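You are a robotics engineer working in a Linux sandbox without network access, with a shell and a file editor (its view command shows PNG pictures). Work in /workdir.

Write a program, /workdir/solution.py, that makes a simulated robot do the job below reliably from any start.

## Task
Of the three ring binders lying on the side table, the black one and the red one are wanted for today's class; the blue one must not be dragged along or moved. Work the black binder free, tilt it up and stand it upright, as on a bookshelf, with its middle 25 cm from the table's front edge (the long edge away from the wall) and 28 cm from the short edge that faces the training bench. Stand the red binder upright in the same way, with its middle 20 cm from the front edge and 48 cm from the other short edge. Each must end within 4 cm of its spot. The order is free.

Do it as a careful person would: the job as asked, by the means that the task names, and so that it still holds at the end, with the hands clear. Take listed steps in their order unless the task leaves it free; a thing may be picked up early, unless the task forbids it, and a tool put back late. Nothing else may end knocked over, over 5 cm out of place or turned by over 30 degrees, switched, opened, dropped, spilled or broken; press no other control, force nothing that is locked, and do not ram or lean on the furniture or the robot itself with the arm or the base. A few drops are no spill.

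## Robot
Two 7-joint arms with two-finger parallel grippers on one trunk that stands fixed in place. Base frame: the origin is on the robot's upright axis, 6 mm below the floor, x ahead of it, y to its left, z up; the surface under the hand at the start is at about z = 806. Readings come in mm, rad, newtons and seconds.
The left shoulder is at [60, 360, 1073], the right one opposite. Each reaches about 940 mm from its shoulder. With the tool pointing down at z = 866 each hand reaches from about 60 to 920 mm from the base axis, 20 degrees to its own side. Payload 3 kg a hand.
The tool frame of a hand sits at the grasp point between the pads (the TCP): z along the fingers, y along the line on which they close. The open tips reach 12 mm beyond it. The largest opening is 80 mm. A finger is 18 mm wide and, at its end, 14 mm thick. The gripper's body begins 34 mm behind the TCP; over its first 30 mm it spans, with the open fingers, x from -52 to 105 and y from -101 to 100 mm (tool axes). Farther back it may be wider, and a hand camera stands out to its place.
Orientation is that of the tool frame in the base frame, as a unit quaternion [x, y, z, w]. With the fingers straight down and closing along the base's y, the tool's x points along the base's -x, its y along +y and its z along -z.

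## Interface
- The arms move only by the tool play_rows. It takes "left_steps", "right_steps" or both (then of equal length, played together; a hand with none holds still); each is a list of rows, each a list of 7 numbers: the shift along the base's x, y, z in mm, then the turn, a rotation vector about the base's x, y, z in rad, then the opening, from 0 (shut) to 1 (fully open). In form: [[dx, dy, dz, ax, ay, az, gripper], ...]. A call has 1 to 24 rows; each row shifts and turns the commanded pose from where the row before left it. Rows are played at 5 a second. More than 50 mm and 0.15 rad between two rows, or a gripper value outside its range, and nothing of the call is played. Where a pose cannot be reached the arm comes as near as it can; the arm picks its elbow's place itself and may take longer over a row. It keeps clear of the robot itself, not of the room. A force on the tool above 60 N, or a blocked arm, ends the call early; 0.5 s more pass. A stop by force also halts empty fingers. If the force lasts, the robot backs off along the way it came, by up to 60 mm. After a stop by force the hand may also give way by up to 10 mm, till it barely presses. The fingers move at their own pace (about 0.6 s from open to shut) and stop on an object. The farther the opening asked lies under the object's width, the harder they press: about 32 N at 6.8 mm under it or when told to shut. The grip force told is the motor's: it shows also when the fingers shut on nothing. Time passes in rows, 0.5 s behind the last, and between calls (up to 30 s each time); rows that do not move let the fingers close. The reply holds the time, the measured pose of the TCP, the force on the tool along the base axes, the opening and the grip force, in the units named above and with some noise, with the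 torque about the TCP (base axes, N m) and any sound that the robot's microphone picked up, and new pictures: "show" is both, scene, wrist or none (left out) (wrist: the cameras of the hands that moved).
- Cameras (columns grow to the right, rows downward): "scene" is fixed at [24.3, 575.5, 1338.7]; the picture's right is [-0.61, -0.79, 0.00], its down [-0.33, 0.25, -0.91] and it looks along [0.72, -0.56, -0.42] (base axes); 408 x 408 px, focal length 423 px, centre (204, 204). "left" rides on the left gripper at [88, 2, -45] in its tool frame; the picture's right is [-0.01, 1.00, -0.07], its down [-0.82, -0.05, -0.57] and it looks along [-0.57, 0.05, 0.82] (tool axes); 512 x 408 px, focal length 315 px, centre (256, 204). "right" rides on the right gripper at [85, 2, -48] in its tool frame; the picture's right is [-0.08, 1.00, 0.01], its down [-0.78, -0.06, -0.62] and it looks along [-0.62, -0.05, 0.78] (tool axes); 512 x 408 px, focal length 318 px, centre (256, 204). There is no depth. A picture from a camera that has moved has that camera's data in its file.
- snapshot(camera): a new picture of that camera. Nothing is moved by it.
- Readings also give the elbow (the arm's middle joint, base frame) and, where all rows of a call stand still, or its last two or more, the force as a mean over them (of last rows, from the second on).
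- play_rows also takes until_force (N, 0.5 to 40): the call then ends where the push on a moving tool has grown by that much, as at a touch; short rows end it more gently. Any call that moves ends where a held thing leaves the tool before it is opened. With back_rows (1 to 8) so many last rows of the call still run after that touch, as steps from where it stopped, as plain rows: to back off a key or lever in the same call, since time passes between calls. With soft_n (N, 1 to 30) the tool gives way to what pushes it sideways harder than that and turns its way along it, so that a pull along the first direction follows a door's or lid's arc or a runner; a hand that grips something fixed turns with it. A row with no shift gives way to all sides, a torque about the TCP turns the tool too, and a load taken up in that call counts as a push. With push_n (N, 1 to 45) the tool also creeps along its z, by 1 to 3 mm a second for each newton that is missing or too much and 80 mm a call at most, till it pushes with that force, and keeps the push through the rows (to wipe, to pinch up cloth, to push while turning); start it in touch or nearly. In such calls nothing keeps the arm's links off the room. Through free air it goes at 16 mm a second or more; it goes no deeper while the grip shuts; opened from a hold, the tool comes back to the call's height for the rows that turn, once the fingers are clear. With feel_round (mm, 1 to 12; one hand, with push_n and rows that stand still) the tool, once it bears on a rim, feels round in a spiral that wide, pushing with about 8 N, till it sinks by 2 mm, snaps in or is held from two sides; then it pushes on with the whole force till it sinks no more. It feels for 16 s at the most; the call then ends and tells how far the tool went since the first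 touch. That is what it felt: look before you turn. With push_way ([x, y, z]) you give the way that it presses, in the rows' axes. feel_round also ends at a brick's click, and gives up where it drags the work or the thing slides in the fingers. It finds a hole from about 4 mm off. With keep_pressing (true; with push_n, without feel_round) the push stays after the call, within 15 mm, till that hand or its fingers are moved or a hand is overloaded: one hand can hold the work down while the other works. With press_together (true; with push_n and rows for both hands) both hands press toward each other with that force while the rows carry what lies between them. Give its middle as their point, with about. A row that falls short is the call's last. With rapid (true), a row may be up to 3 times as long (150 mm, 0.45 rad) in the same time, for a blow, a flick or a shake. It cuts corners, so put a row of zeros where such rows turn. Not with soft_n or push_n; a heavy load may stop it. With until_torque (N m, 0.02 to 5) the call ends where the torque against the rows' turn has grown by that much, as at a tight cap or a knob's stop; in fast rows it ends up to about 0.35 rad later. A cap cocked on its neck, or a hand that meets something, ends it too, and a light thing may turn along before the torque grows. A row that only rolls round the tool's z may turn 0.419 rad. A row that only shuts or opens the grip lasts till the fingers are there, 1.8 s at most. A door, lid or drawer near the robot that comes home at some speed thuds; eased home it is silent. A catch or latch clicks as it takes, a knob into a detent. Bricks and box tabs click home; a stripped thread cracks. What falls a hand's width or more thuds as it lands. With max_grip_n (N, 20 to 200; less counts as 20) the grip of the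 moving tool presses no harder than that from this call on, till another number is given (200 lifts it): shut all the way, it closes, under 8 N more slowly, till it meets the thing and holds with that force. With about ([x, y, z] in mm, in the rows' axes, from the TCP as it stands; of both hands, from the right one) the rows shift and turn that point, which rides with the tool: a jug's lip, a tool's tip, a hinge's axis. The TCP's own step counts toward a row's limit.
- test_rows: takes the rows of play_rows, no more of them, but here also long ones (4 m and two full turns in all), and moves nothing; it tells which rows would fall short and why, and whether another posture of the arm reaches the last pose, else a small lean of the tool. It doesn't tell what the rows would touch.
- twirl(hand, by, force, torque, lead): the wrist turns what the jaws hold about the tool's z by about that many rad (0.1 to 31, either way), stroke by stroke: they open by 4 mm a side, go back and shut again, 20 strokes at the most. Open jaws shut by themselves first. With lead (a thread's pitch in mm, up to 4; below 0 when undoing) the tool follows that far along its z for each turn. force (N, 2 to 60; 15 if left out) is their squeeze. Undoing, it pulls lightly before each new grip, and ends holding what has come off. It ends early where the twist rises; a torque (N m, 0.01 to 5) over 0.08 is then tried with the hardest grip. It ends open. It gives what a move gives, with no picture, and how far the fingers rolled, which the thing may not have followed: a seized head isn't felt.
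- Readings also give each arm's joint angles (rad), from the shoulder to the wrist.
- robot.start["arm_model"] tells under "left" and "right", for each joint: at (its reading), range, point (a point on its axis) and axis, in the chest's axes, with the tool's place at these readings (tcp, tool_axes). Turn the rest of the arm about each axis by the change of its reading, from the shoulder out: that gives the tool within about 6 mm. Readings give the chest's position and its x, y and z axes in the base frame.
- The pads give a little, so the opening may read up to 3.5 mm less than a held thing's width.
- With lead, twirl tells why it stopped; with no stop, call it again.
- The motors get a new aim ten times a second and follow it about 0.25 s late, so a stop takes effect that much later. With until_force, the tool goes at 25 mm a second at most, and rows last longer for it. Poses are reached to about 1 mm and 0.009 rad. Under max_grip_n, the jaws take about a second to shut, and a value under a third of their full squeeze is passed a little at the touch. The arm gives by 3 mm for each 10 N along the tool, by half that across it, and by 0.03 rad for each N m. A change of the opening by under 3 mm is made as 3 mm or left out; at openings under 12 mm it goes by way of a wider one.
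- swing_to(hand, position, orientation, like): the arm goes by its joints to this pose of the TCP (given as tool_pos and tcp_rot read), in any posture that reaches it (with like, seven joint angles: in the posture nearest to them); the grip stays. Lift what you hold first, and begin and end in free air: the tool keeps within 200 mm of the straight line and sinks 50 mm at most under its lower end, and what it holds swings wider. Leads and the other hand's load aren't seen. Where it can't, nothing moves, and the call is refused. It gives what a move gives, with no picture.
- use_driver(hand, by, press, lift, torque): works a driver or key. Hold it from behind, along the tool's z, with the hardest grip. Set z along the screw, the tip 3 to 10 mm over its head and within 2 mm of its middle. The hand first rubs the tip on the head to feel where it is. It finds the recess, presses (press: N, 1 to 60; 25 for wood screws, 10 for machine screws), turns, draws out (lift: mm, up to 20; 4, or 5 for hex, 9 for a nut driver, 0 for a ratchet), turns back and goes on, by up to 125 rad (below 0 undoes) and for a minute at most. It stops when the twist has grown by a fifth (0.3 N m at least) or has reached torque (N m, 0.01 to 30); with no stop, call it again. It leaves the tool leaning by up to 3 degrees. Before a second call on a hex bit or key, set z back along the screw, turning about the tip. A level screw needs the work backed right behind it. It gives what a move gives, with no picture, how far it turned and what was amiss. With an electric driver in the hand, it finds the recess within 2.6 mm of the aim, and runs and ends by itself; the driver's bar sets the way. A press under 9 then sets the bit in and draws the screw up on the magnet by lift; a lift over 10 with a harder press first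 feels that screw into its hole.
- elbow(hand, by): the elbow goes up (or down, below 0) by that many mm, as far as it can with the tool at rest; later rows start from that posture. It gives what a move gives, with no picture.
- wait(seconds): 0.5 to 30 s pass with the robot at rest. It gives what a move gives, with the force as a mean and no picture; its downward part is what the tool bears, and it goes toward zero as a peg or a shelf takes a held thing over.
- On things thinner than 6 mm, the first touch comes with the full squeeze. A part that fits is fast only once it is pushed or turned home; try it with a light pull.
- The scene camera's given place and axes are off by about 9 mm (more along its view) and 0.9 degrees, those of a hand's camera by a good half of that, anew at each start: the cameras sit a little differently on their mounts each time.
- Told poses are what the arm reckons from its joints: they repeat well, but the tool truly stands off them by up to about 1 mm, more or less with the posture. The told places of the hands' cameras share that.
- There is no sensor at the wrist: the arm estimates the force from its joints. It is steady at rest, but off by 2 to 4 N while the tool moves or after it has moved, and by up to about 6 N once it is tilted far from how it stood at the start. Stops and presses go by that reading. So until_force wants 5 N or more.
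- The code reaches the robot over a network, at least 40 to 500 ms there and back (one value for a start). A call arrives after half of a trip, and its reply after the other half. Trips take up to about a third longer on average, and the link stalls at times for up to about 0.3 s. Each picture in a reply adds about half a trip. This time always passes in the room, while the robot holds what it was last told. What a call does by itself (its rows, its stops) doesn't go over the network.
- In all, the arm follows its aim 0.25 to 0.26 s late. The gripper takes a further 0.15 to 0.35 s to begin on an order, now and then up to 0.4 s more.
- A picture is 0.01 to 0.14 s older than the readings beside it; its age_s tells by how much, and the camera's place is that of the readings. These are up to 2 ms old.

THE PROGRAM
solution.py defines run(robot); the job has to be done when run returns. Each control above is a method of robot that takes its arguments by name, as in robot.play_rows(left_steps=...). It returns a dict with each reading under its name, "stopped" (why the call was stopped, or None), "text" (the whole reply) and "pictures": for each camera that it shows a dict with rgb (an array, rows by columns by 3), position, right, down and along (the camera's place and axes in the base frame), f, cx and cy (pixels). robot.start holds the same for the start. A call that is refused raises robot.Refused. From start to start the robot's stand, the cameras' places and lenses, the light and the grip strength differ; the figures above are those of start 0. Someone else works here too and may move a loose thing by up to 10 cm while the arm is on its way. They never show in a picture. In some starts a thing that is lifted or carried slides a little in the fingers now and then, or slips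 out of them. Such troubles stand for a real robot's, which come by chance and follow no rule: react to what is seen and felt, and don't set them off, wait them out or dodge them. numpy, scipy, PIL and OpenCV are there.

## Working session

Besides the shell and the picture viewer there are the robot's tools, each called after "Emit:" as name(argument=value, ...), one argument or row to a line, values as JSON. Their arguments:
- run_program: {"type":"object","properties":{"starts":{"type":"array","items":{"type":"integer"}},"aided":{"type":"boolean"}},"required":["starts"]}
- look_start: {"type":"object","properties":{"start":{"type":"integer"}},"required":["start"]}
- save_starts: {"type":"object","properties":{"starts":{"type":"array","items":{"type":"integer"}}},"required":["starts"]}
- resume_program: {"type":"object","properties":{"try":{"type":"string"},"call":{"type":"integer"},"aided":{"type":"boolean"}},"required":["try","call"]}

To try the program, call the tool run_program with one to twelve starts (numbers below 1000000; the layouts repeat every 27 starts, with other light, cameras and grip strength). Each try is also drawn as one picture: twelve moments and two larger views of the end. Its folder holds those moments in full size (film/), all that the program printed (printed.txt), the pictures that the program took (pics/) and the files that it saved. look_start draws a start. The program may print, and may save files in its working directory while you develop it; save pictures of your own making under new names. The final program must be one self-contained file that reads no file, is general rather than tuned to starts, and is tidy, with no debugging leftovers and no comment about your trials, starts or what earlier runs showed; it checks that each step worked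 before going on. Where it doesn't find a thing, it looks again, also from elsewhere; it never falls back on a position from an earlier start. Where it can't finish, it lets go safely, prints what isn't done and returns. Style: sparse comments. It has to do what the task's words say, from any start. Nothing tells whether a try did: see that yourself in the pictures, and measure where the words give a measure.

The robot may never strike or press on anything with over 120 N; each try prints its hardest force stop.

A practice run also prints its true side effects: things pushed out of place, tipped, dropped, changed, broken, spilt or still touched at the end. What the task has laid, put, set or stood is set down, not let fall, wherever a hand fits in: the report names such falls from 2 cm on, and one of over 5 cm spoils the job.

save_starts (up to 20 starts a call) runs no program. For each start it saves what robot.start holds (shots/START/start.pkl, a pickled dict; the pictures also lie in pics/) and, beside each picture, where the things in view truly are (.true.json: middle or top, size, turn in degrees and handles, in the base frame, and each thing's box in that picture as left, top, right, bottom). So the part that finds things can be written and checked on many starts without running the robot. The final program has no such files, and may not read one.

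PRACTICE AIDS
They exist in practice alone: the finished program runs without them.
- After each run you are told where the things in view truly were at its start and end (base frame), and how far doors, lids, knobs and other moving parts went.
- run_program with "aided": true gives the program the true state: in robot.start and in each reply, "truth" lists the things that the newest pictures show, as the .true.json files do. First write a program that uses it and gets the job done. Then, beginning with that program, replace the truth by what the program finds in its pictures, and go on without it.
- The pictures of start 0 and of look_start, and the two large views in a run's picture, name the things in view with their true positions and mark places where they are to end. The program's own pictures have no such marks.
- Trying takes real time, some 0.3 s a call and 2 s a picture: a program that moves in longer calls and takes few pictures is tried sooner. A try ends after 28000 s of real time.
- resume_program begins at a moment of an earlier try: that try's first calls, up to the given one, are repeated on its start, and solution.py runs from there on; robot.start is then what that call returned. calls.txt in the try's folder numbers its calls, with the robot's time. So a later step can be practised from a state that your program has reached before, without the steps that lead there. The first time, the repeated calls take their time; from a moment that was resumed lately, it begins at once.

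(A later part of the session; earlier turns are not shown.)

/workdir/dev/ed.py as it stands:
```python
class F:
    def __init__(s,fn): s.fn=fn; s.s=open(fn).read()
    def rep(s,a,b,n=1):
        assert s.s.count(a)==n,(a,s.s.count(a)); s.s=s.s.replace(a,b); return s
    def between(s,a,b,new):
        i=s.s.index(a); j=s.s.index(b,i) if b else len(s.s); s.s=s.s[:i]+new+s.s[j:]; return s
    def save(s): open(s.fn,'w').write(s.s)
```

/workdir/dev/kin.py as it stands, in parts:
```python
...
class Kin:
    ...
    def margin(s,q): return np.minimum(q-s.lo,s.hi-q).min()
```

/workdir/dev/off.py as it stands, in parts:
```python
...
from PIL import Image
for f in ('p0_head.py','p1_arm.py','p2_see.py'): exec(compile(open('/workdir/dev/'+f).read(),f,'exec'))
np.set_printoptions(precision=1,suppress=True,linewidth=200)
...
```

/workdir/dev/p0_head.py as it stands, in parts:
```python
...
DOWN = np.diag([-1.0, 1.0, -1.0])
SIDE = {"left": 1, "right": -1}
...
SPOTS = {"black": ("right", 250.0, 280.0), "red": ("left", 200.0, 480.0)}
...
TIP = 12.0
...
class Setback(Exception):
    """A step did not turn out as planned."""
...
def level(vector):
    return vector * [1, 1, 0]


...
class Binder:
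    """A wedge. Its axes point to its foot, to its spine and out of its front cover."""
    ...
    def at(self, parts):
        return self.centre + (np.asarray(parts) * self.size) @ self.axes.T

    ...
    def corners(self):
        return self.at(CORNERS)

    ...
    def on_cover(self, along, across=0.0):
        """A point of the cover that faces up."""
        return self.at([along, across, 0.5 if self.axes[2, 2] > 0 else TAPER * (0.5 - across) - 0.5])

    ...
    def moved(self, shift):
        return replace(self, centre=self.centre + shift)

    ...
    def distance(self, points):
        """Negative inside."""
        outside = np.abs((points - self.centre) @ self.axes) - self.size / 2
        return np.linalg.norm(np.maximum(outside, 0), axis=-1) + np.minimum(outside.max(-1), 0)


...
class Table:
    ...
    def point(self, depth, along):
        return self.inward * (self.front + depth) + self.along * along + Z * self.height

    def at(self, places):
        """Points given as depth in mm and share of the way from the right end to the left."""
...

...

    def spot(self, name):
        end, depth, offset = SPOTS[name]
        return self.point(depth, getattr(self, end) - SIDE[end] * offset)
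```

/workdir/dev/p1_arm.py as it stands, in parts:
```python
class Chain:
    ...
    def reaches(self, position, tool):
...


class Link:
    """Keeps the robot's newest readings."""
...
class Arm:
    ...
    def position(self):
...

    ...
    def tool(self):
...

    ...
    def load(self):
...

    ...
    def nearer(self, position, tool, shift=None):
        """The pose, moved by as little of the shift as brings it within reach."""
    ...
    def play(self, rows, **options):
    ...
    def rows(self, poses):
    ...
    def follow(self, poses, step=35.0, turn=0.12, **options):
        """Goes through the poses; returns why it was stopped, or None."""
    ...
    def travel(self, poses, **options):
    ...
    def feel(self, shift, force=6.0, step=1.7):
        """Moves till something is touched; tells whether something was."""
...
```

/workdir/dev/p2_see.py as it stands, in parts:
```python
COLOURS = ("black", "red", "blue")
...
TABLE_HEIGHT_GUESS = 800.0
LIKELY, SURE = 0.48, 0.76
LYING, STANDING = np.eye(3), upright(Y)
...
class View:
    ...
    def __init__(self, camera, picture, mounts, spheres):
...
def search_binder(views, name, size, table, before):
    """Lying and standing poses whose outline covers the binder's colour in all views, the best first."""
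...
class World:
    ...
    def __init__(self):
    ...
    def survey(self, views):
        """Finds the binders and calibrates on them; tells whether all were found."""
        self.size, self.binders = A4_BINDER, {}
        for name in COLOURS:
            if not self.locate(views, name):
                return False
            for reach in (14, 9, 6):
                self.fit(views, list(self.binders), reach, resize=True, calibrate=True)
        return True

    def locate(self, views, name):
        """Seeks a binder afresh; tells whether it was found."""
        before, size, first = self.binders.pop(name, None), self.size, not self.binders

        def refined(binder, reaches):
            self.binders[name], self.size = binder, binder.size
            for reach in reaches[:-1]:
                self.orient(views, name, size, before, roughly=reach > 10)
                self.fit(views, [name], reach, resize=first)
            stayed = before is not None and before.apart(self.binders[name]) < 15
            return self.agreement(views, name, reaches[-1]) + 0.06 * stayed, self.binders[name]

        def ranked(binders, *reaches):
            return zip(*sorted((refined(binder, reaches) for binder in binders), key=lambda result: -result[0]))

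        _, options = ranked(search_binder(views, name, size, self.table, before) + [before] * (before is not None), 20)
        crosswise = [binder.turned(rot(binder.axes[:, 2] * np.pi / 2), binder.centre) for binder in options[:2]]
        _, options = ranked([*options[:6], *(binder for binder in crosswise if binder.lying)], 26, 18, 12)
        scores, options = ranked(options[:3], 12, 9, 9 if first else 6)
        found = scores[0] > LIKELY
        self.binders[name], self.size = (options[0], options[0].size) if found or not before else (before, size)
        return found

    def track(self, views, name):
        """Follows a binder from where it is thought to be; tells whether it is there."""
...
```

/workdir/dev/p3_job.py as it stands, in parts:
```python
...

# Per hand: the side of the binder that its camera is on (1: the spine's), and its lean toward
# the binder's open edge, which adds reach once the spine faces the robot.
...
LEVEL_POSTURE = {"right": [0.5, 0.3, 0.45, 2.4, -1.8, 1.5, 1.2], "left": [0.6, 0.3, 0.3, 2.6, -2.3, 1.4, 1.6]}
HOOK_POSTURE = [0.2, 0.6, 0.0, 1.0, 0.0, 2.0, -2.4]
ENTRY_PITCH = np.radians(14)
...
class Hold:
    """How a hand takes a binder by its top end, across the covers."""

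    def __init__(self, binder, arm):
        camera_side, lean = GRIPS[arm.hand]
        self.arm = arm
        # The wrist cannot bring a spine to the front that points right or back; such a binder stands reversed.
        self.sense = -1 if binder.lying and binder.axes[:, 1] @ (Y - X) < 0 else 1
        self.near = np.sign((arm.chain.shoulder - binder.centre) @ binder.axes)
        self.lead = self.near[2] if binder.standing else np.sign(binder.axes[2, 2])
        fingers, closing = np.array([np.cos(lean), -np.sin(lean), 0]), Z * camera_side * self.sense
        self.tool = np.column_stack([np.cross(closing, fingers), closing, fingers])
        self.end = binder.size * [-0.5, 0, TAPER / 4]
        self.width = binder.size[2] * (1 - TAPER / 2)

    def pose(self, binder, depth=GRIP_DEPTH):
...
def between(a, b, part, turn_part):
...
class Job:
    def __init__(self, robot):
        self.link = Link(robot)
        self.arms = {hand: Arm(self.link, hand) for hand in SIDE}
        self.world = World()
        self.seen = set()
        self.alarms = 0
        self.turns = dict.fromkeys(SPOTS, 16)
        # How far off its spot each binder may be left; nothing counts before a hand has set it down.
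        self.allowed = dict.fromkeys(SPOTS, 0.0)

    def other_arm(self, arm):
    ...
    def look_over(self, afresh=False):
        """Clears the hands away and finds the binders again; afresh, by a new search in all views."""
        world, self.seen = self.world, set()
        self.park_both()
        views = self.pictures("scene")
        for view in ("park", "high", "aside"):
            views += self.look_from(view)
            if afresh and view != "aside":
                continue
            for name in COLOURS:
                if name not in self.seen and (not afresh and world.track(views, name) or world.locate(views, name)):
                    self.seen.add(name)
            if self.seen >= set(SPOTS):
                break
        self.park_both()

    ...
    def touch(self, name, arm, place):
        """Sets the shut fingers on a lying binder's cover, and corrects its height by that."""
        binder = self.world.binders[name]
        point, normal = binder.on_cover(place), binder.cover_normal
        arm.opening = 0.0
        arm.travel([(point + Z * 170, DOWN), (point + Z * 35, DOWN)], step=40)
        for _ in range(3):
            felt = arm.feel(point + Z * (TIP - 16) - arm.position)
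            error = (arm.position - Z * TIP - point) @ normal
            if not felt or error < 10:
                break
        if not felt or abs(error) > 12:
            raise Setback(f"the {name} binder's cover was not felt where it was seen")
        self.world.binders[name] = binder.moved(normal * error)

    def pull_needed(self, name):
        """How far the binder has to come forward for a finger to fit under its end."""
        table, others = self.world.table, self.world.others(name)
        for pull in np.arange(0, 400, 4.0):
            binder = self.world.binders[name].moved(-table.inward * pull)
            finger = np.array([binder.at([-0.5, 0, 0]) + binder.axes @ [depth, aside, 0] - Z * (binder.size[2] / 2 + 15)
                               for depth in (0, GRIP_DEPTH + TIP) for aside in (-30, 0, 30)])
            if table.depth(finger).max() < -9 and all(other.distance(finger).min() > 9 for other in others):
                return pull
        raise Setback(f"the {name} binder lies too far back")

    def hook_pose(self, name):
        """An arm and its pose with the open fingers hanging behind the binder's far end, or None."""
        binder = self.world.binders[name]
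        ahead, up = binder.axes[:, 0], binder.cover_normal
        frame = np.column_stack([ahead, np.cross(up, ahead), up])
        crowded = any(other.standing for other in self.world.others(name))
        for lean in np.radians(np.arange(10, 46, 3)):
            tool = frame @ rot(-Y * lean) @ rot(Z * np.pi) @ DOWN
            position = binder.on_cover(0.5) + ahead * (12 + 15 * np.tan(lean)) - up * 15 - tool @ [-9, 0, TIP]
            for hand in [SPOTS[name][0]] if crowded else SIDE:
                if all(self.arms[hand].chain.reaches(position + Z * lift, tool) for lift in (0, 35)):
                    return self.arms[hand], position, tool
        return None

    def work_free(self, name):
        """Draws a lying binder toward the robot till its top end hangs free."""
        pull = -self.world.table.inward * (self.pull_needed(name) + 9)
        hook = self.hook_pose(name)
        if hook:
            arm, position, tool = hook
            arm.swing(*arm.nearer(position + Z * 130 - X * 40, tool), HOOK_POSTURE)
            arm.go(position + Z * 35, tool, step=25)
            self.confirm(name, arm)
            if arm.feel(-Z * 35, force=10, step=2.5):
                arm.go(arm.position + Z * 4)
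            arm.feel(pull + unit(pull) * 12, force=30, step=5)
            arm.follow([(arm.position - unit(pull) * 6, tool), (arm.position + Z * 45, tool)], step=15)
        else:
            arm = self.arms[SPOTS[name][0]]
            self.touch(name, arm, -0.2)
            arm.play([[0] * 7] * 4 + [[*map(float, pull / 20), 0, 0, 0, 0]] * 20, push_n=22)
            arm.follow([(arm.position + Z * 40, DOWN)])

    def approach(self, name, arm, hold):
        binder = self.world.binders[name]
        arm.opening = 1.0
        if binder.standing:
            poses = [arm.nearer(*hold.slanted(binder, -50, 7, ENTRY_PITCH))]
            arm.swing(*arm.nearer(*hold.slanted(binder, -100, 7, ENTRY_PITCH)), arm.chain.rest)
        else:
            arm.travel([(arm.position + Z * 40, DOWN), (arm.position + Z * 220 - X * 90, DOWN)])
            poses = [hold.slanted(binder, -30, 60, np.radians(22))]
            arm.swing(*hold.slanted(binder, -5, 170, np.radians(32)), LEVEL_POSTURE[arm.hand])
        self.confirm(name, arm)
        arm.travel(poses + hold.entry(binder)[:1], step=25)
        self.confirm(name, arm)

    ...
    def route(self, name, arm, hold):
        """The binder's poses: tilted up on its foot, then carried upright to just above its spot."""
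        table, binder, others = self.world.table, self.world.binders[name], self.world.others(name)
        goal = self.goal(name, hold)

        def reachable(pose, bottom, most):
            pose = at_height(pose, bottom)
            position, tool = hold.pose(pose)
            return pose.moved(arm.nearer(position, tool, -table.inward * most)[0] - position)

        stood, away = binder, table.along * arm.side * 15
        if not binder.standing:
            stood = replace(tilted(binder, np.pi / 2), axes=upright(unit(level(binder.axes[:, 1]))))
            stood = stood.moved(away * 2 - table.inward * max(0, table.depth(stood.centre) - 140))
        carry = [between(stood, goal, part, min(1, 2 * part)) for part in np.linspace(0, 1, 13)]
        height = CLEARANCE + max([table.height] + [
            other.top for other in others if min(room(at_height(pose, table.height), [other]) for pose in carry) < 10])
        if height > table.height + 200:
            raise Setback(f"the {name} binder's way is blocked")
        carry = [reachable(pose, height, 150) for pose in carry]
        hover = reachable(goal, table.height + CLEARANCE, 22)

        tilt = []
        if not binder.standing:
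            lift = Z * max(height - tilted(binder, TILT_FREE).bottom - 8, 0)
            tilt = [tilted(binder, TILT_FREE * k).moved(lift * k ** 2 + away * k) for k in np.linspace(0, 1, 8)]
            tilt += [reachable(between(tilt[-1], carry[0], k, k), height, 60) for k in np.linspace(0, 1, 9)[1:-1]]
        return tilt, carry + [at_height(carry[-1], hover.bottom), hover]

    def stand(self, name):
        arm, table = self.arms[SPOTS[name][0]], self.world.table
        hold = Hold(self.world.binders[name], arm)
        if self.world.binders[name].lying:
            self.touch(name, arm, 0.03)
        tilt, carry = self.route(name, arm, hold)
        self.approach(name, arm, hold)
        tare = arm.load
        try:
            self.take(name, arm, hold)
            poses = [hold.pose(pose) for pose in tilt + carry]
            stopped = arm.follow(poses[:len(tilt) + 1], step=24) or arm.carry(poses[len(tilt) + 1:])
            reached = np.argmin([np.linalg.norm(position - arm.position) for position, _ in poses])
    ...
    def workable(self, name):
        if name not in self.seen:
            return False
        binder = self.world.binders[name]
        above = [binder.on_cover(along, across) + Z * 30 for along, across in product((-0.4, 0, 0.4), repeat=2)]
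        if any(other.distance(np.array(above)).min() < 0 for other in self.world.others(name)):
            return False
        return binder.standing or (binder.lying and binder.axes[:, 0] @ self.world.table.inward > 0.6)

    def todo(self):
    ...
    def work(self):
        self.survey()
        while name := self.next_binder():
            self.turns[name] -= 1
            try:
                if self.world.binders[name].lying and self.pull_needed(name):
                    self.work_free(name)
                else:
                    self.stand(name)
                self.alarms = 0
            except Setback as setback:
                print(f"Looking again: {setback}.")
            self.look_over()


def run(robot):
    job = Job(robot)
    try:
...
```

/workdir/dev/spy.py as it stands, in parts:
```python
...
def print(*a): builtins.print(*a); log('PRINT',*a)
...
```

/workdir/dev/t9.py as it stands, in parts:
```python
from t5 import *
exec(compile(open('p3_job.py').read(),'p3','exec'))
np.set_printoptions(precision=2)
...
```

```bash
cd /workdir/dev && export OMP_NUM_THREADS=1 OPENBLAS_NUM_THREADS=1 && cp /tmp/p2_grey.py p2_see.py && cp bak/p3_v34.py p3_job.py && cp p0_head.py bak/p0_v34.py && python3 - <<'E'
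from ed import F
F('p0_head.py').rep('''    def spot(self, name):''','''    def margin(self, points):
        """How far inside the front edge and the right end the points are."""
        return np.minimum(self.depth(points), points @ self.along - self.right)

    def spot(self, name):''').save()
F('p2_see.py').rep('''        _, options = ranked(search_binder(views, name, size, self.table, before) + [before] * (before is not None), 20)''','''        options = search_binder(views, name, size, self.table, before) + [before] * (before is not None)
        _, options = ranked(options, 20)''').save()
F('p3_job.py').between('''# Per hand: the side''','''HOOK_POSTURE =''','''# Per way of taking a binder: the side of it that the camera is on (1: the spine's), the hand's lean toward
# the open edge, which adds reach once the spine faces the robot, and the arm's posture at a lying binder.
GRIPS = {
    "right": (-1, np.radians(15), [0.5, 0.3, 0.45, 2.4, -1.8, 1.5, 1.2]),
    "left": (1, np.radians(5), [0.6, 0.3, 0.3, 2.6, -2.3, 1.4, 1.6]),
    "from the end": (1, np.radians(5), [-0.9, 1.1, 0.2, 0.9, 0.6, 1.7, -0.7]),
}
GRIP_DEPTH = 21.0
''').rep('''    def __init__(self, binder, arm):
        camera_side, lean = GRIPS[arm.hand]
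''','''    def __init__(self, binder, arm, toppled):
        camera_side, lean, self.posture = GRIPS["from the end" if toppled else arm.hand]
''').rep('LEVEL_POSTURE[arm.hand]','hold.posture').between('''    def pull_needed''','''    def hook_pose''','''    def drag(self, name, arm, shift):
        self.touch(name, arm, -0.2)
        arm.play([[0] * 7] * 4 + [[*map(float, shift / 20), 0, 0, 0, 0]] * 20, push_n=22)
        arm.follow([(arm.position + Z * 40, DOWN)])

    def hangs_free(self, name, shift=0.0):
        """Tells whether a finger fits under a lying binder's top end."""
        binder, others = self.world.binders[name].moved(shift), self.world.others(name)
        finger = np.array([binder.at([-0.5, 0, 0]) + binder.axes @ [depth, aside, 0] - Z * (binder.size[2] / 2 + 15)
                           for depth in (0, GRIP_DEPTH + TIP) for aside in (-30, 0, 30)])
        return self.world.table.margin(finger).max() < -9 and all(other.distance(finger).min() > 9 for other in others)

''').rep('''        pull = -self.world.table.inward * (self.pull_needed(name) + 9)
        hook = self.hook_pose(name)
''','''        outward = -self.world.table.inward
        needed = next((way for way in range(0, 400, 4) if self.hangs_free(name, outward * way)), None)
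        if needed is None:
            raise Setback(f"the {name} binder lies too far back")
        pull, hook = outward * (needed + 9), self.hook_pose(name)
''').between('''            arm = self.arms[SPOTS[name][0]]
            self.touch(name, arm, -0.2)''','''    def approach''','''            self.drag(name, self.arms[SPOTS[name][0]], pull)

    def toppled(self, name):
        """Tells whether a binder lies at the table's right end with its top end outward."""
        binder, table = self.world.binders[name], self.world.table
        near_end = binder.centre @ table.along < table.right + 220
        return binder.lying and near_end and binder.axes[:, 0] @ table.along > 0.5

    def retrieve(self, name):
        """Draws a toppled binder to the table's corner and nudges it round till it can be taken."""
        arm, table, binder = self.arms["right"], self.world.table, self.world.binders[name]
        shift = level(table.point(75, table.right + 85) - binder.centre)
        if self.hangs_free(name) and arm.chain.reaches(*Hold(binder, arm, True).pose(binder, -20)):
            self.stand(name)
        elif np.linalg.norm(shift) > 20:
            self.drag(name, arm, shift)
        else:
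            spine = level(binder.axes[:, 1])
            start, arm.opening = binder.on_cover(0.4, 0.5) + spine * 35 - Z * 12, 0.0
            arm.travel([(start + Z * 170, DOWN), (start + Z * 40, DOWN)], step=40)
            if not arm.feel(-Z * 40, force=10, step=2.5):
                arm.feel(-spine * 85, force=30, step=5)
            arm.follow([(arm.position + spine * 10, DOWN), (arm.position + spine * 10 + Z * 50, DOWN)])

''').rep('''        goal = self.goal(name, hold)

''','''        goal = self.goal(name, hold)
        if self.toppled(name):
            goal = goal.moved(-table.inward * 120 - table.along * 20)

''').rep('Hold(self.world.binders[name], arm)','Hold(self.world.binders[name], arm, self.toppled(name))').rep('''        return binder.standing or (binder.lying and binder.axes[:, 0] @ self.world.table.inward > 0.6)
''','''        lengthwise = binder.lying and binder.axes[:, 0] @ self.world.table.inward > 0.6
        return binder.standing or lengthwise or self.toppled(name)
''').rep('''                if self.world.binders[name].lying and self.pull_needed(name):
''','''                if self.toppled(name):
                    self.retrieve(name)
                elif self.world.binders[name].lying and not self.hangs_free(name):
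''').save()
E
cat > resume.py <<'E'


# dev only: begins with the world that the earlier try had
def _survey(s):
    L=pickle.load(open('/workdir/runs/041_start463304/looks.pkl','rb')) if 0 else None
    W=s.world; m,sz,t,b=_W0; W.mounts.update({k:np.array(v) for k,v in m.items()}); W.size=np.array(sz); W.table=Table(**t)
    W.binders={n:Binder(**{k:np.array(v) for k,v in x.items()}) for n,x in b.items()}
    s.look_over()
Job.survey=_survey
_init=Link.__init__
def _i(s,robot):
    _init(s,robot); s.readings.setdefault('arm_model',_AM)
    s.readings['pictures']={c:robot.snapshot(camera=c)['pictures'][c] for c in SIDE}
Link.__init__=_i
E
python3 - <<'E' >> resume.py
import pickle,json,numpy as np
L=pickle.load(open('/workdir/runs/041_start463304/looks.pkl','rb'))
j=lambda x: json.dumps(x,default=lambda a:a.tolist())
print('_W0=',j(L[11]['world'])); print('_AM=',j(L[0]['readings']['arm_model']))
E
cat p0_head.py p1_arm.py p2_see.py p3_job.py spy.py resume.py > ../solution.py && python3 -m py_compile ../solution.py
```

```text
(no output)
```

Emit:
resume_program(
  try="041_start463304",
  call=56,
)

```text
start 463304: the program crashed; ended at 113 s after 0 calls; force stops 0; side effects: binder was dropped, not set down; ring binder was let fall 12 cm into its place; picture: runs/042_start463304/film.png
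truly, at the start (base frame, mm): ring binder middle [630.0, -15.0, 905.0], turned 93.0 degrees; side table top top [900.0, 173.0, 796.0], turned -177.0 degrees; ring binder middle [621.0, 167.0, 828.0], turned 93.0 degrees; ring binder middle [636.0, -120.0, 828.0], turned 93.0 degrees
truly, at the end (base frame, mm): ring binder middle [749.0, -478.0, 828.0], turned -174.0 degrees; side table top top [900.0, 173.0, 796.0], turned -177.0 degrees; ring binder middle [621.0, 167.0, 828.0], turned 93.0 degrees; ring binder middle [634.0, -120.0, 828.0], turned 93.0 degrees
t = runpy.run_path("solution.py")["run"](Robot())
          ~~~~~~~~~~~~~~^^^^^^^^^^^^^^^
  File "<frozen runpy>", line 294, in run_path
  File "<frozen runpy>", line 98, in _run_module_code
  File "<frozen runpy>", line 88, in _run_code
  File "solution.py", line 1255, in <module>
    _AM= {"left": {"at": [0.12235, -0.22044, 0.10908, 2.14902, 0.02566, 1.21213, 0.21991], "range": [[-2.86234, 2.86234], [-1.72788, 1.72788], [-2.86234, 2.86234], [0.10472, 3.03687], [-2.86234, 2.86234], [-0.57596, 3.12414], [-3.64774, 2.07694]], "point": [[60.0, 360.0, 0.0], [60.0, 360.0, 0.0], [-8.6, 368.4, 308.4], [69.8, 349.7, 326.3], [448.5, 262.9, 268.6], [448.5, 262.9, 268.6], [534.3, 243.7, 161.5]], "axis": [[0.0, 0.0, -1.0], [0.1221, 0.9925, 0.0], [0.2169, -0.0267, -0.9758], [0.2268, 0.9736, 0.0238], [-0.9137, 0.2043, 0.3514], [0.2181, 0.9759, -0.0002], [0.0004, 0.0001, 1.0]], "slides": [false, false, false, false, false, false, false], "tcp": [534.3, 243.7, 61.5], "tool_axes": [[-1.0, 0.0, 0.0004], [0.0, 1.0, -0.0001], [-0.0004, -0.0001, -1.0]]}, "right": {"at": [0.23684, -0.00436, 0.074, 1.99735, 0.00052, 1.14912, 0.31032], "range": [[-2.86234, 2.86234], [-1.72788, 1.72788], [-2.86234, 2.86234], [0.10472, 3.03687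], [-2.86234, 2.86234], [-0.57596, 3.12414], [-3.64774, 2.07694]], "point": [[60.0, -360.0, 0.0], [60.0, -360.0, 0.0], [58.7, -360.3, 316.0], [137.2, -335.1, 316.4], [502.9, -217.6, 234.3], [502.9, -217.6, 234.3], [586.6, -190.7, 127.2]], "axis": [[0.0, 0.0, 1.0], [-0.2346, 0.9721, 0.0], [-0.0042, -0.001, 1.0], [-0.3059, 0.9521, -0.0003], [0.8685, 0.2789, -0.4097], [-0.3057, 0.9521, 0.0001], [-0.0006, -0.0001, -1.0]], "slides": [false, false, false, false, false, false, false], "tcp": [586.6, -190.8, 27.2], "tool_axes": [[-1.0, -0.0003, 0.0006], [-0.0003, 1.0, -0.0001], [-0.0006, -0.0001, -1.0]]}}
                                                                                                                                                                                                                                                                                                                                                                                                                                                                                                                                                                                                                             ^^^^^
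NameError: name 'false' is not defined. Did you mean: 'False'?
```

```bash
cd /workdir/dev && sed -i 's/false/False/g' resume.py && cat p0_head.py p1_arm.py p2_see.py p3_job.py spy.py resume.py > ../solution.py && python3 -m py_compile ../solution.py
```

```text
(no output)
```

Emit:
resume_program(
  try="041_start463304",
  call=56,
)

```text
start 463304: the program ran to its end; ended at 454 s after 198 calls; force stops 0; side effects: none; picture: runs/043_start463304/film.png
truly, at the start (base frame, mm): ring binder middle [630.0, -15.0, 905.0], turned 93.0 degrees; side table top top [900.0, 173.0, 796.0], turned -177.0 degrees; ring binder middle [621.0, 167.0, 828.0], turned 93.0 degrees; ring binder middle [636.0, -120.0, 828.0], turned 93.0 degrees
truly, at the end (base frame, mm): ring binder middle [800.0, -314.0, 954.0], turned -87.0 degrees; side table top top [900.0, 173.0, 796.0], turned -177.0 degrees; ring binder middle [713.0, 429.0, 954.0], turned -88.0 degrees; ring binder middle [634.0, -120.0, 828.0], turned 93.0 degrees
Looking again: the red binder did not get all the way: its weight has gone from the hand.
Looking again: the red binder did not get all the way: its weight has gone from the hand.
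The black binder stands on its spot.
The red binder stands on its spot.
```

View /workdir/runs/043_start463304/film.png

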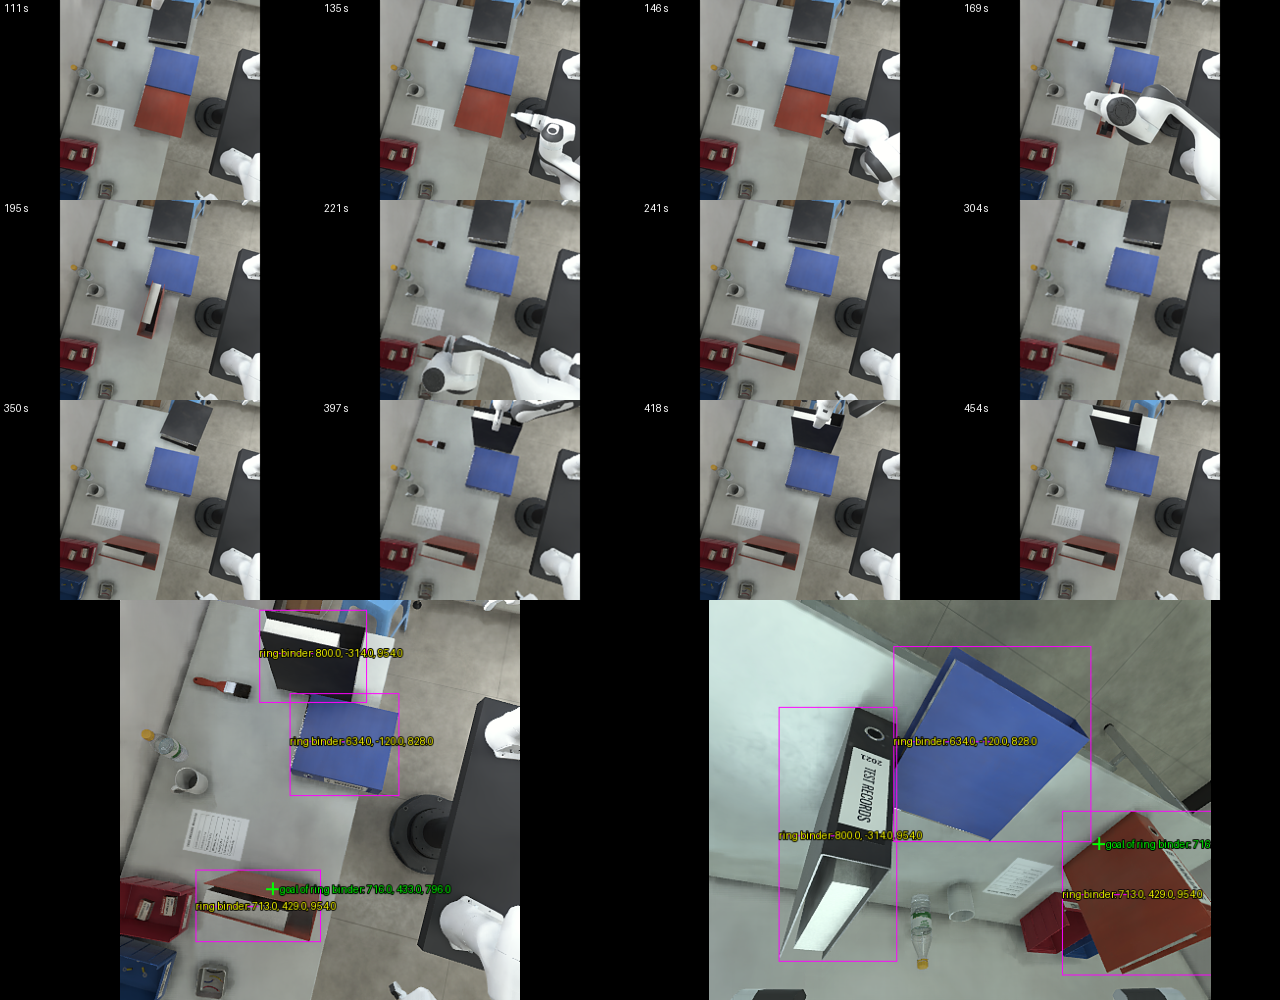

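```bash
cd /workdir/dev && grep " r .*retrieve\| r .*drag\| r .*stand\|^SEE [tl].*black True\|PRINT\| ! " ../runs/043_start463304/log.txt | grep -v "settle\|grip" | cut -c1-170 | head -60
```

```text
SEE locate black True 0.09 -> 0.54 [ 755.4 -521.6  830.6] [-134.3  119.8    0.1] []
PRINT Looking again: the red binder did not get all the way: its weight has gone from the hand.
SEE track black True 0.55 -> 0.84 [ 749.9 -482.2  838.9] [-133.9  120.3   -0.1] []
PRINT Looking again: the red binder did not get all the way: its weight has gone from the hand.
SEE track black True 0.79 -> 0.80 [ 749.9 -481.3  838.8] [-133.9  120.2   -0.1] []
SEE track black True 0.81 -> 0.83 [ 750.  -480.9  838.7] [-133.8  120.4   -0.1] []
SEE locate black True 0.80 -> 0.80 [ 749.1 -480.1  833.1] [ 1.7  1.9 95.6] []
   266.8 r drag/touch/touch [756.6, -543.0, 905.6] f [0.2, 0.7, 0.7] w 0.0 48.1 q [-0.06  0.72 -0.25  1.46  0.2   0.99 -0.36] 
   276.5 r retrieve/drag [645.7, -569.7, 879.9] f [1.3, 1.1, 21.9] w 0.0 47.8 q [-0.08  0.48 -0.27  1.94  0.19  0.73 -0.46] 
   277.6 r retrieve/drag [642.6, -569.1, 906.5] f [0.9, -0.7, -1.1] w 0.0 47.9 q [-0.08  0.43 -0.28  1.95  0.16  0.79 -0.46] 
SEE locate black True 0.04 -> 0.72 [ 639.1 -505.8  832. ] [ 1.7  1.8 94. ] []
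   309.0 r retrieve [453.9, -391.6, 903.5] f [0.3, 0.7, 0.3] w 0.0 51.9 q [-0.05 -0.13 -0.03  2.73 -0.    0.55 -0.08] 
   313.1 r retrieve/feel [454.3, -391.5, 862.7] f [0.8, 1.1, 0.1] w 0.0 51.1 q [-0.05 -0.01 -0.03  2.74  0.    0.41 -0.08] 
   317.1 r retrieve/feel [538.5, -386.2, 863.6] f [-1.8, 0.2, 1.9] w 0.0 51.8 q [-0.04  0.18 -0.02  2.47  0.01  0.5  -0.06] 
   318.4 r retrieve [529.4, -387.3, 912.9] f [2.2, 0.9, -1.0] w 0.0 51.9 q [-0.04  0.03 -0.02  2.49  0.    0.62 -0.06] 
SEE locate black True 0.13 -> 0.86 [ 680.8 -514.3  833.1] [ 1.8  1.7 85.1] []
   331.7 r drag/touch/touch [677.2, -577.4, 906.3] f [0.8, -0.1, -0.1] w 0.0 46.6 q [-0.09  0.53 -0.28  1.79  0.19  0.85 -0.46] 
   341.8 r retrieve/drag [636.1, -570.4, 879.9] f [3.0, -0.9, 23.1] w 0.0 45.8 q [-0.08  0.46 -0.28  1.98  0.19  0.71 -0.47] 
   343.0 r retrieve/drag [632.9, -569.4, 906.1] f [0.3, 0.5, -0.7] w 0.0 45.5 q [-0.07  0.41 -0.29  1.98  0.16  0.79 -0.45] 
SEE locate black True 0.31 -> 0.85 [ 639.6 -507.8  832.6] [ 1.8  1.7 83.1] []
   356.8 r stand/touch/touch [641.9, -499.4, 905.5] f [1.1, -0.2, 0.4] w 0.0 51.3 q [-0.03  0.37 -0.21  2.04  0.11  0.74 -0.32] 
   363.7 r retrieve/stand/approach [552.4, -499.0, 1100.2] f [0.9, 1.1, 0.6] w 79.9 0.0 q [-0.02 -0.13 -0.24  2.14 -0.04  1.13 -0.24] 
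   366.0 r stand/approach/swing [621.6, -702.6, 1010.6] f [2.2, 0.4, -0.7] w 79.9 0.1 q [-0.92  0.77  0.19  1.23  0.7   1.75 -0.65] 
   369.0 r retrieve/stand/approach [614.6, -710.9, 839.2] f [2.4, -0.5, -1.5] w 79.9 0.1 q [-0.97  1.26  0.24  0.92  0.77  1.85 -0.71] 
   374.5 r retrieve/stand/take [623.1, -643.8, 833.5] f [2.0, -1.7, -1.1] w 79.9 0.1 q [-0.99  1.26  0.33  1.11  0.88  1.86 -0.73] 
   383.3 r retrieve/stand [657.5, -447.1, 1109.4] f [1.6, -0.4, -9.6] w 72.4 68.1 q [-0.57  0.14  0.33  1.84  0.39  1.18 -0.25] 
   385.5 r retrieve/stand [669.0, -344.7, 1117.5] f [0.2, 0.1, -8.2] w 72.4 68.3 q [-0.37  0.11  0.41  1.84 -0.04  1.11  0.17] 
   387.4 r retrieve/stand/carry [674.3, -341.1, 1117.4] f [0.1, 0.2, -9.1] w 72.4 67.6 q [-0.36  0.13  0.42  1.82 -0.08  1.11  0.06] 
   389.1 r retrieve/stand/carry [680.3, -338.4, 1116.6] f [0.0, -0.5, -8.1] w 72.4 67.6 q [-0.36  0.15  0.42  1.79 -0.07  1.12  0.04] 
   390.6 r retrieve/stand/carry [682.5, -337.2, 1117.5] f [0.8, -0.5, -8.8] w 72.4 68.2 q [-0.36  0.16  0.42  1.78 -0.07  1.13  0.03] 
   393.8 r retrieve/stand/feel [682.5, -337.0, 1094.0] f [0.3, -0.3, -7.9] w 72.4 67.6 q [-0.35  0.17  0.41  1.83 -0.07  1.07  0.03] stopped in row 13 (right hand): the f
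   402.9 r retrieve/stand/release [675.7, -338.1, 1157.7] f [0.5, -0.1, -2.0] w 79.9 0.1 q [-0.35  0.12  0.41  1.72 -0.05  1.22  0.02] 
SEE track black True 0.85 -> 0.85 [ 685.8 -341.3  956.6] [-71.   68.4  71. ] []
   415.9 r stand/approach/swing [683.2, -332.2, 1235.8] f [-0.9, -0.7, 0.1] w 79.9 0.1 q [ 2.02 -0.77 -1.35  1.6  -1.1   1.62 -2.61] 
   417.9 r stand/approach [682.7, -332.1, 1161.6] f [1.0, -0.3, -0.7] w 79.9 0.0 q [ 1.97 -0.84 -1.39  1.78 -1.17  1.49 -2.52] 
   423.5 r stand/take [686.2, -337.8, 1094.1] f [-0.1, -0.7, -0.4] w 79.9 0.0 q [ 1.9  -1.01 -1.43  1.88 -1.15  1.32 -2.48] 
   427.1 r stand [685.1, -338.0, 1117.6] f [0.6, 0.7, -8.6] w 72.4 67.5 q [ 1.9  -0.99 -1.4   1.86 -1.13  1.34 -2.5 ] 
   428.7 r stand/carry [734.2, -327.2, 1116.5] f [0.6, -1.0, -9.7] w 72.4 68.3 q [ 2.09 -1.01 -1.5   1.66 -1.15  1.37 -2.55] 
   430.6 r stand/carry [781.6, -315.3, 1117.2] f [0.0, 0.6, -9.1] w 72.4 67.8 q [ 2.27 -1.03 -1.59  1.44 -1.16  1.4  -2.61] 
   432.0 r stand/carry [801.1, -312.1, 1116.5] f [-0.6, -0.2, -8.9] w 72.4 68.0 q [ 2.35 -1.04 -1.63  1.33 -1.17  1.41 -2.64] 
   435.2 r stand/feel [801.4, -311.3, 1094.4] f [0.9, 0.1, -6.2] w 72.4 68.5 q [ 2.35 -1.06 -1.65  1.36 -1.19  1.38 -2.63] stopped in row 13 (right hand): the force on th
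   443.5 r stand/release [783.3, -312.7, 1157.0] f [1.3, 0.5, -0.7] w 79.9 0.0 q [ 2.32 -0.98 -1.58  1.34 -1.12  1.46 -2.65] 
SEE track black True 0.86 -> 0.84 [ 802.  -315.5  956.9] [-71.4  68.2  71.2] []
PRINT The black binder stands on its spot.
PRINT The red binder stands on its spot.
```

```bash
cd /workdir/dev && python3 - <<'E'
from ed import F
F('p2_see.py').rep('LIKELY, SURE = 0.48, 0.76','LIKELY, CLEAR, SURE = 0.48, 0.62, 0.76').rep('def locate(self, views, name):','def locate(self, views, name, enough=LIKELY):').rep('found = scores[0] > LIKELY','found = scores[0] > enough').save()
F('p3_job.py').rep('''        for view in ("park", "high", "aside"):
''','''        for view, enough in (("park", CLEAR), ("high", CLEAR), ("aside", LIKELY)):
''').rep('''            for name in COLOURS:
                if name not in self.seen and (not afresh and world.track(views, name) or world.locate(views, name)):
''','''            for name in COLOURS:
                if name in self.seen or (not afresh and world.track(views, name)) or world.locate(views, name, enough):
''').rep('''                self.alarms = 0
            except Setback as setback:
                print(f"Looking again: {setback}.")
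            self.look_over()
''','''            except Setback as setback:
                print(f"Looking again: {setback}.")
                self.look_over(afresh=True)
            else:
                self.alarms = 0
                self.look_over()
''').save()
E
cat > drop.py <<'E'


# dev only: stand-in for a slip-out, to practise the recovery
_job=[None]; _todo={}
_route=Job.route
def route(s,name,arm,hold):
    if _job[0] is None:
        _job[0]=s; r=np.random.default_rng(int(s.world.table.front*1000))
        _todo.update(right=('edge',r.uniform(0,32))) if MODE=='edge' else _todo.update(right=('rows',r.integers(6,58)),left=('rows',r.integers(6,48)))
    return _route(s,name,arm,hold)
Job.route=route
_play=Arm.play
def play(s,rows,**o):
    if s.holding and s.hand in _todo and not o and np.abs(np.array(rows)[:,:3]).max()>2.5:
        kind,v=_todo[s.hand]; W=_job[0].world; k=None
        if kind=='edge':
            a=(s.position+np.cumsum(np.array(rows)[:,:3],0))@W.table.along; hit=np.flatnonzero(a<(W.binders['blue'].corners@W.table.along).min()-v)
            k=hit[0] if len(hit) else None
        elif v<len(rows): k=v
        else: _todo[s.hand]=(kind,v-len(rows))
        if k is not None:
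            del _todo[s.hand]; rows=rows[:k+1]+[r[:6]+[1] for r in (rows[k+1:k+3]+[[0]*7]*2)[:3]]
            for i in range(0,len(rows),24): _play(s,rows[i:i+24])
            print('DROP',s.hand,s.position.round(),'pitch',round(np.degrees(np.arcsin(-s.tool[2,2]))))
            return 'staged'
    return _play(s,rows,**o)
Arm.play=play
E
(cat p0_head.py p1_arm.py p2_see.py p3_job.py spy.py drop.py; echo "MODE='edge'") > ../solution.py && python3 -m py_compile ../solution.py
```

```text
(no output)
```

Emit:
run_program(
  starts=[0,5,6,10,18,21],
)

```text
start 0: the program ran to its end; ended at 786 s after 344 calls; force stops 0; side effects: binder was dropped, not set down; picture: runs/044_start0/film.png
truly, at the start (base frame, mm): ring binder middle [635.0, 60.0, 911.0], turned 94.0 degrees; ring binder middle [636.0, 112.0, 837.0], turned 94.0 degrees; ring binder middle [687.0, -160.0, 837.0], turned 94.0 degrees
truly, at the end (base frame, mm): ring binder middle [804.0, -561.0, 837.0], turned -175.0 degrees; side table top top [910.0, 129.0, 806.0], turned -176.0 degrees; ring binder middle [715.0, 384.0, 965.0], turned -86.0 degrees; ring binder middle [686.0, -160.0, 837.0], turned 94.0 degrees
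DROP right [ 808. -314. 1199.] pitch 75
Looking again: the black binder slipped out.
Looking again: the right hand fell short (out of reach).
Looking again: the right hand fell short (out of reach).
Looking again: the right hand fell short (out of reach).
Looking again: the right hand fell short (out of reach).
Looking again: the right hand fell short (out of reach).
Looking again: the right hand fell short (out of reach).
Looking again: the right hand fell short (out of reach).
Looking again: the right hand fell short (out of reach).
Looking again: the right hand fell short (out of reach).
Looking again: the right hand fell short (out of reach).
Looking again: the right hand fell short (out of reach).
Looking again: the right hand fell short (out of reach).
Looking again: the right hand fell short (out of reach).
Looking again: the right hand fell short (out of reach).
Not done: the black binder is not seen standing on its spot.
The red binder stands on its spot.

start 5: the program ran to its end; ended at 666 s after 342 calls; force stops 0; side effects: binder was dropped, not set down; ring binder was let fall 18 cm into its place; picture: runs/044_start5/film.png
truly, at the start (base frame, mm): ring binder middle [691.0, -14.0, 902.0], turned 88.0 degrees; side table top top [979.0, 77.0, 793.0], turned 178.0 degrees; ring binder middle [704.0, 97.0, 825.0], turned 88.0 degrees; ring binder middle [723.0, -186.0, 825.0], turned 89.0 degrees
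truly, at the end (base frame, mm): ring binder middle [828.0, -548.0, 826.0], turned -179.0 degrees; side table top top [979.0, 77.0, 793.0], turned 178.0 degrees; ring binder middle [811.0, 352.0, 958.0], turned -92.0 degrees; ring binder middle [722.0, -185.0, 826.0], turned 89.0 degrees
DROP right [ 828. -343. 1199.] pitch 75
Looking again: the black binder slipped out.
Looking again: the right hand fell short (out of reach).
Looking again: the right hand fell short (out of reach).
Looking again: the right hand fell short (out of reach).
Looking again: the right hand fell short (out of reach).
Looking again: the right hand fell short (out of reach).
Looking again: the right hand fell short (out of reach).
Looking again: the right hand fell short (out of reach).
Looking again: the right hand fell short (out of reach).
Looking again: the right hand fell short (out of reach).
Looking again: the right hand fell short (out of reach).
Looking again: the right hand fell short (out of reach).
Looking again: the right hand fell short (out of reach).
Looking again: the right hand fell short (out of reach).
Looking again: the right hand fell short (out of reach).
Not done: the black binder is not seen standing on its spot.
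The red binder stands on its spot.

start 6: the program ran to its end; ended at 323 s after 183 calls; force stops 0; side effects: none; picture: runs/044_start6/film.png
truly, at the start (base frame, mm): ring binder middle [668.0, 180.0, 907.0], turned 96.0 degrees; ring binder middle [628.0, 226.0, 834.0], turned 96.0 degrees; ring binder middle [663.0, -84.0, 834.0], turned 96.0 degrees
truly, at the end (base frame, mm): ring binder middle [828.0, -258.0, 955.0], turned -83.0 degrees; side table top top [899.0, 246.0, 803.0], turned -174.0 degrees; ring binder middle [695.0, 493.0, 955.0], turned -84.0 degrees; ring binder middle [662.0, -83.0, 834.0], turned 97.0 degrees
DROP right [ 828. -257. 1182.] pitch 75
Looking again: the black binder slipped out.
The black binder stands on its spot.
The red binder stands on its spot.

start 10: the program ran to its end; ended at 662 s after 345 calls; force stops 0; side effects: binder was dropped, not set down; ring binder was let fall 16 cm into its place; picture: runs/044_start10/film.png
truly, at the start (base frame, mm): ring binder middle [684.0, 29.0, 898.0], turned 85.0 degrees; side table top top [971.0, 49.0, 795.0], turned 175.0 degrees; ring binder middle [697.0, 84.0, 826.0], turned 85.0 degrees; ring binder middle [706.0, -216.0, 826.0], turned 85.0 degrees
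truly, at the end (base frame, mm): ring binder middle [824.0, -607.0, 826.0], turned -178.0 degrees; side table top top [971.0, 49.0, 795.0], turned 175.0 degrees; ring binder middle [819.0, 332.0, 959.0], turned -96.0 degrees; ring binder middle [707.0, -214.0, 826.0], turned 85.0 degrees
DROP right [ 802. -419. 1198.] pitch 75
Looking again: the black binder slipped out.
Looking again: the right hand fell short (out of reach).
Looking again: the right hand fell short (out of reach).
Looking again: the right hand fell short (out of reach).
Looking again: the right hand fell short (out of reach).
Looking again: the right hand fell short (out of reach).
Looking again: the right hand fell short (out of reach).
Looking again: the right hand fell short (out of reach).
Looking again: the right hand fell short (out of reach).
Looking again: the right hand fell short (out of reach).
Looking again: the right hand fell short (out of reach).
Looking again: the right hand fell short (out of reach).
Looking again: the right hand fell short (out of reach).
Looking again: the right hand fell short (out of reach).
Looking again: the right hand fell short (out of reach).
Not done: the black binder is not seen standing on its spot.
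The red binder stands on its spot.

start 18: the program ran to its end; ended at 520 s after 271 calls; force stops 0; side effects: none; picture: runs/044_start18/film.png
truly, at the start (base frame, mm): ring binder middle [672.0, 4.0, 903.0], turned 84.0 degrees; side table top top [958.0, 19.0, 791.0], turned 174.0 degrees; ring binder middle [683.0, 53.0, 825.0], turned 84.0 degrees; ring binder middle [683.0, -223.0, 825.0], turned 84.0 degrees
truly, at the end (base frame, mm): ring binder middle [772.0, -433.0, 953.0], turned -96.0 degrees; side table top top [958.0, 19.0, 791.0], turned 174.0 degrees; ring binder middle [811.0, 303.0, 953.0], turned -97.0 degrees; ring binder middle [684.0, -217.0, 825.0], turned 84.0 degrees
DROP right [ 779. -397. 1197.] pitch 75
Looking again: the black binder slipped out.
Looking again: the black binder did not get all the way: its weight has gone from the hand.
Looking again: the black binder did not get all the way: its weight has gone from the hand.
The black binder stands on its spot.
The red binder stands on its spot.

start 21: the program ran to its end; ended at 319 s after 171 calls; force stops 0; side effects: none; picture: runs/044_start21/film.png
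truly, at the start (base frame, mm): ring binder middle [619.0, -129.0, 915.0], turned 84.0 degrees; side table top top [915.0, 15.0, 806.0], turned 174.0 degrees; ring binder middle [639.0, 56.0, 839.0], turned 84.0 degrees; ring binder middle [609.0, -233.0, 839.0], turned 84.0 degrees
truly, at the end (base frame, mm): ring binder middle [742.0, -444.0, 965.0], turned -96.0 degrees; side table top top [915.0, 15.0, 806.0], turned 174.0 degrees; ring binder middle [769.0, 300.0, 965.0], turned -96.0 degrees; ring binder middle [608.0, -229.0, 839.0], turned 85.0 degrees
DROP right [ 729. -400. 1202.] pitch 75
Looking again: the black binder slipped out.
The black binder stands on its spot.
The red binder stands on its spot.
```

```bash
cd /workdir/dev && python3 - <<'E'
from ed import F
F('p3_job.py').rep('point, normal = binder.on_cover(place), binder.cover_normal','point, normal = binder.on_cover(*place), binder.cover_normal').rep('''    def drag(self, name, arm, shift):
        self.touch(name, arm, -0.2)
''','''    def drag(self, name, arm, place, shift):
        self.touch(name, arm, place)
''').rep('self.drag(name, self.arms[SPOTS[name][0]], pull)','self.drag(name, self.arms[SPOTS[name][0]], (-0.2, 0), pull)').rep('self.touch(name, arm, 0.03)','self.touch(name, arm, (0.03, 0))').rep('''        shift = level(table.point(75, table.right + 85) - binder.centre)
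''','''        within_reach = arm.nearer(binder.on_cover(0) + Z * 170, DOWN, binder.axes[:, 1] * 110)[0]
        shift = level(table.point(75, table.right + 85) - within_reach)
''').rep('self.drag(name, arm, shift)','self.drag(name, arm, (level(within_reach - binder.centre) @ binder.axes / binder.size)[:2], shift)').save()
E
(cat p0_head.py p1_arm.py p2_see.py p3_job.py spy.py drop.py; echo "MODE='edge'") > ../solution.py && python3 -m py_compile ../solution.py; for s in 6 18 21; do echo $s; grep "^SEE [tl].*black True\|PRINT" ../runs/044_start$s/log.txt | cut -c1-110 | sed -n 3,14p; done
```

```text
6
PRINT DROP right [ 828. -257. 1182.] pitch 75
PRINT Looking again: the black binder slipped out.
SEE locate black True 0.01 -> 0.73 [ 816.4 -432.8  834.7] [ 1.6  1.6 88.7] []
SEE locate black True 0.09 -> 0.77 [ 685.9 -451.5  836.3] [ 1.7  1.5 82.9] []
SEE locate black True 0.74 -> 0.73 [ 687.6 -452.3  835.4] [ 1.7  1.4 83.6] []
SEE locate black True 0.63 -> 0.63 [ 687.5 -452.9  835.6] [ 1.7  1.5 83.8] []
SEE locate black True 0.61 -> 0.62 [ 685.4 -456.7  841.5] [-121.6  132.7    0.1] []
SEE track black True 0.72 -> 0.78 [ 714.8 -290.6  956.4] [-73.2  66.6  73.3] []
SEE track black True 0.81 -> 0.84 [ 829.5 -257.2  956.5] [-73.5  66.4  73.7] []
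SEE track black True 0.83 -> 0.83 [ 829.4 -257.2  956.4] [-73.6  66.4  73.7] []
PRINT The black binder stands on its spot.
PRINT The red binder stands on its spot.
18
PRINT DROP right [ 779. -397. 1197.] pitch 75
PRINT Looking again: the black binder slipped out.
SEE locate black True 0.09 -> 0.77 [ 763.7 -622.5  830.3] [ 1.9  2.  92.5] []
SEE locate black True 0.03 -> 0.82 [ 594.3 -609.4  830.3] [ 1.9  2.  91.7] []
SEE locate black True 0.26 -> 0.81 [ 632.8 -624.4  830.5] [ 2.   1.8 82. ] []
SEE locate black True 0.37 -> 0.83 [ 594.2 -612.   829.1] [ 2.   1.8 80.8] []
SEE locate black True 0.20 -> 0.79 [ 633.4 -632.9  830. ] [ 2.1  1.6 72.1] []
SEE locate black True 0.32 -> 0.84 [ 597.7 -612.   830.3] [ 2.1  1.6 70.5] []
SEE track black True 0.89 -> 0.80 [ 665.1 -443.5  958.2] [-64.3  72.4  64.4] []
SEE locate black True 0.75 -> 0.85 [ 663.7 -440.4  958.7] [-61.8  73.3  62.3] []
PRINT Looking again: the black binder did not get all the way: its weight has gone from the hand.
SEE locate black True 0.74 -> 0.73 [ 664.3 -445.5  958. ] [-64.1  72.5  64.1] []
21
PRINT DROP right [ 729. -400. 1202.] pitch 75
PRINT Looking again: the black binder slipped out.
SEE locate black True 0.06 -> 0.85 [ 683.7 -679.8  841.4] [ 2.   1.4 76. ] []
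SEE locate black True 0.13 -> 0.85 [ 551.7 -618.3  840.1] [ 1.9  1.5 76.5] []
SEE track black True 0.91 -> 0.91 [ 622.1 -451.   969.7] [-64.8  71.8  64.8] []
SEE track black True 0.84 -> 0.83 [ 742.7 -443.7  969.5] [-65.1  72.   64.9] []
SEE track black True 0.84 -> 0.84 [ 742.8 -443.8  969.6] [-65.1  72.   64.9] []
PRINT The black binder stands on its spot.
PRINT The red binder stands on its spot.
```

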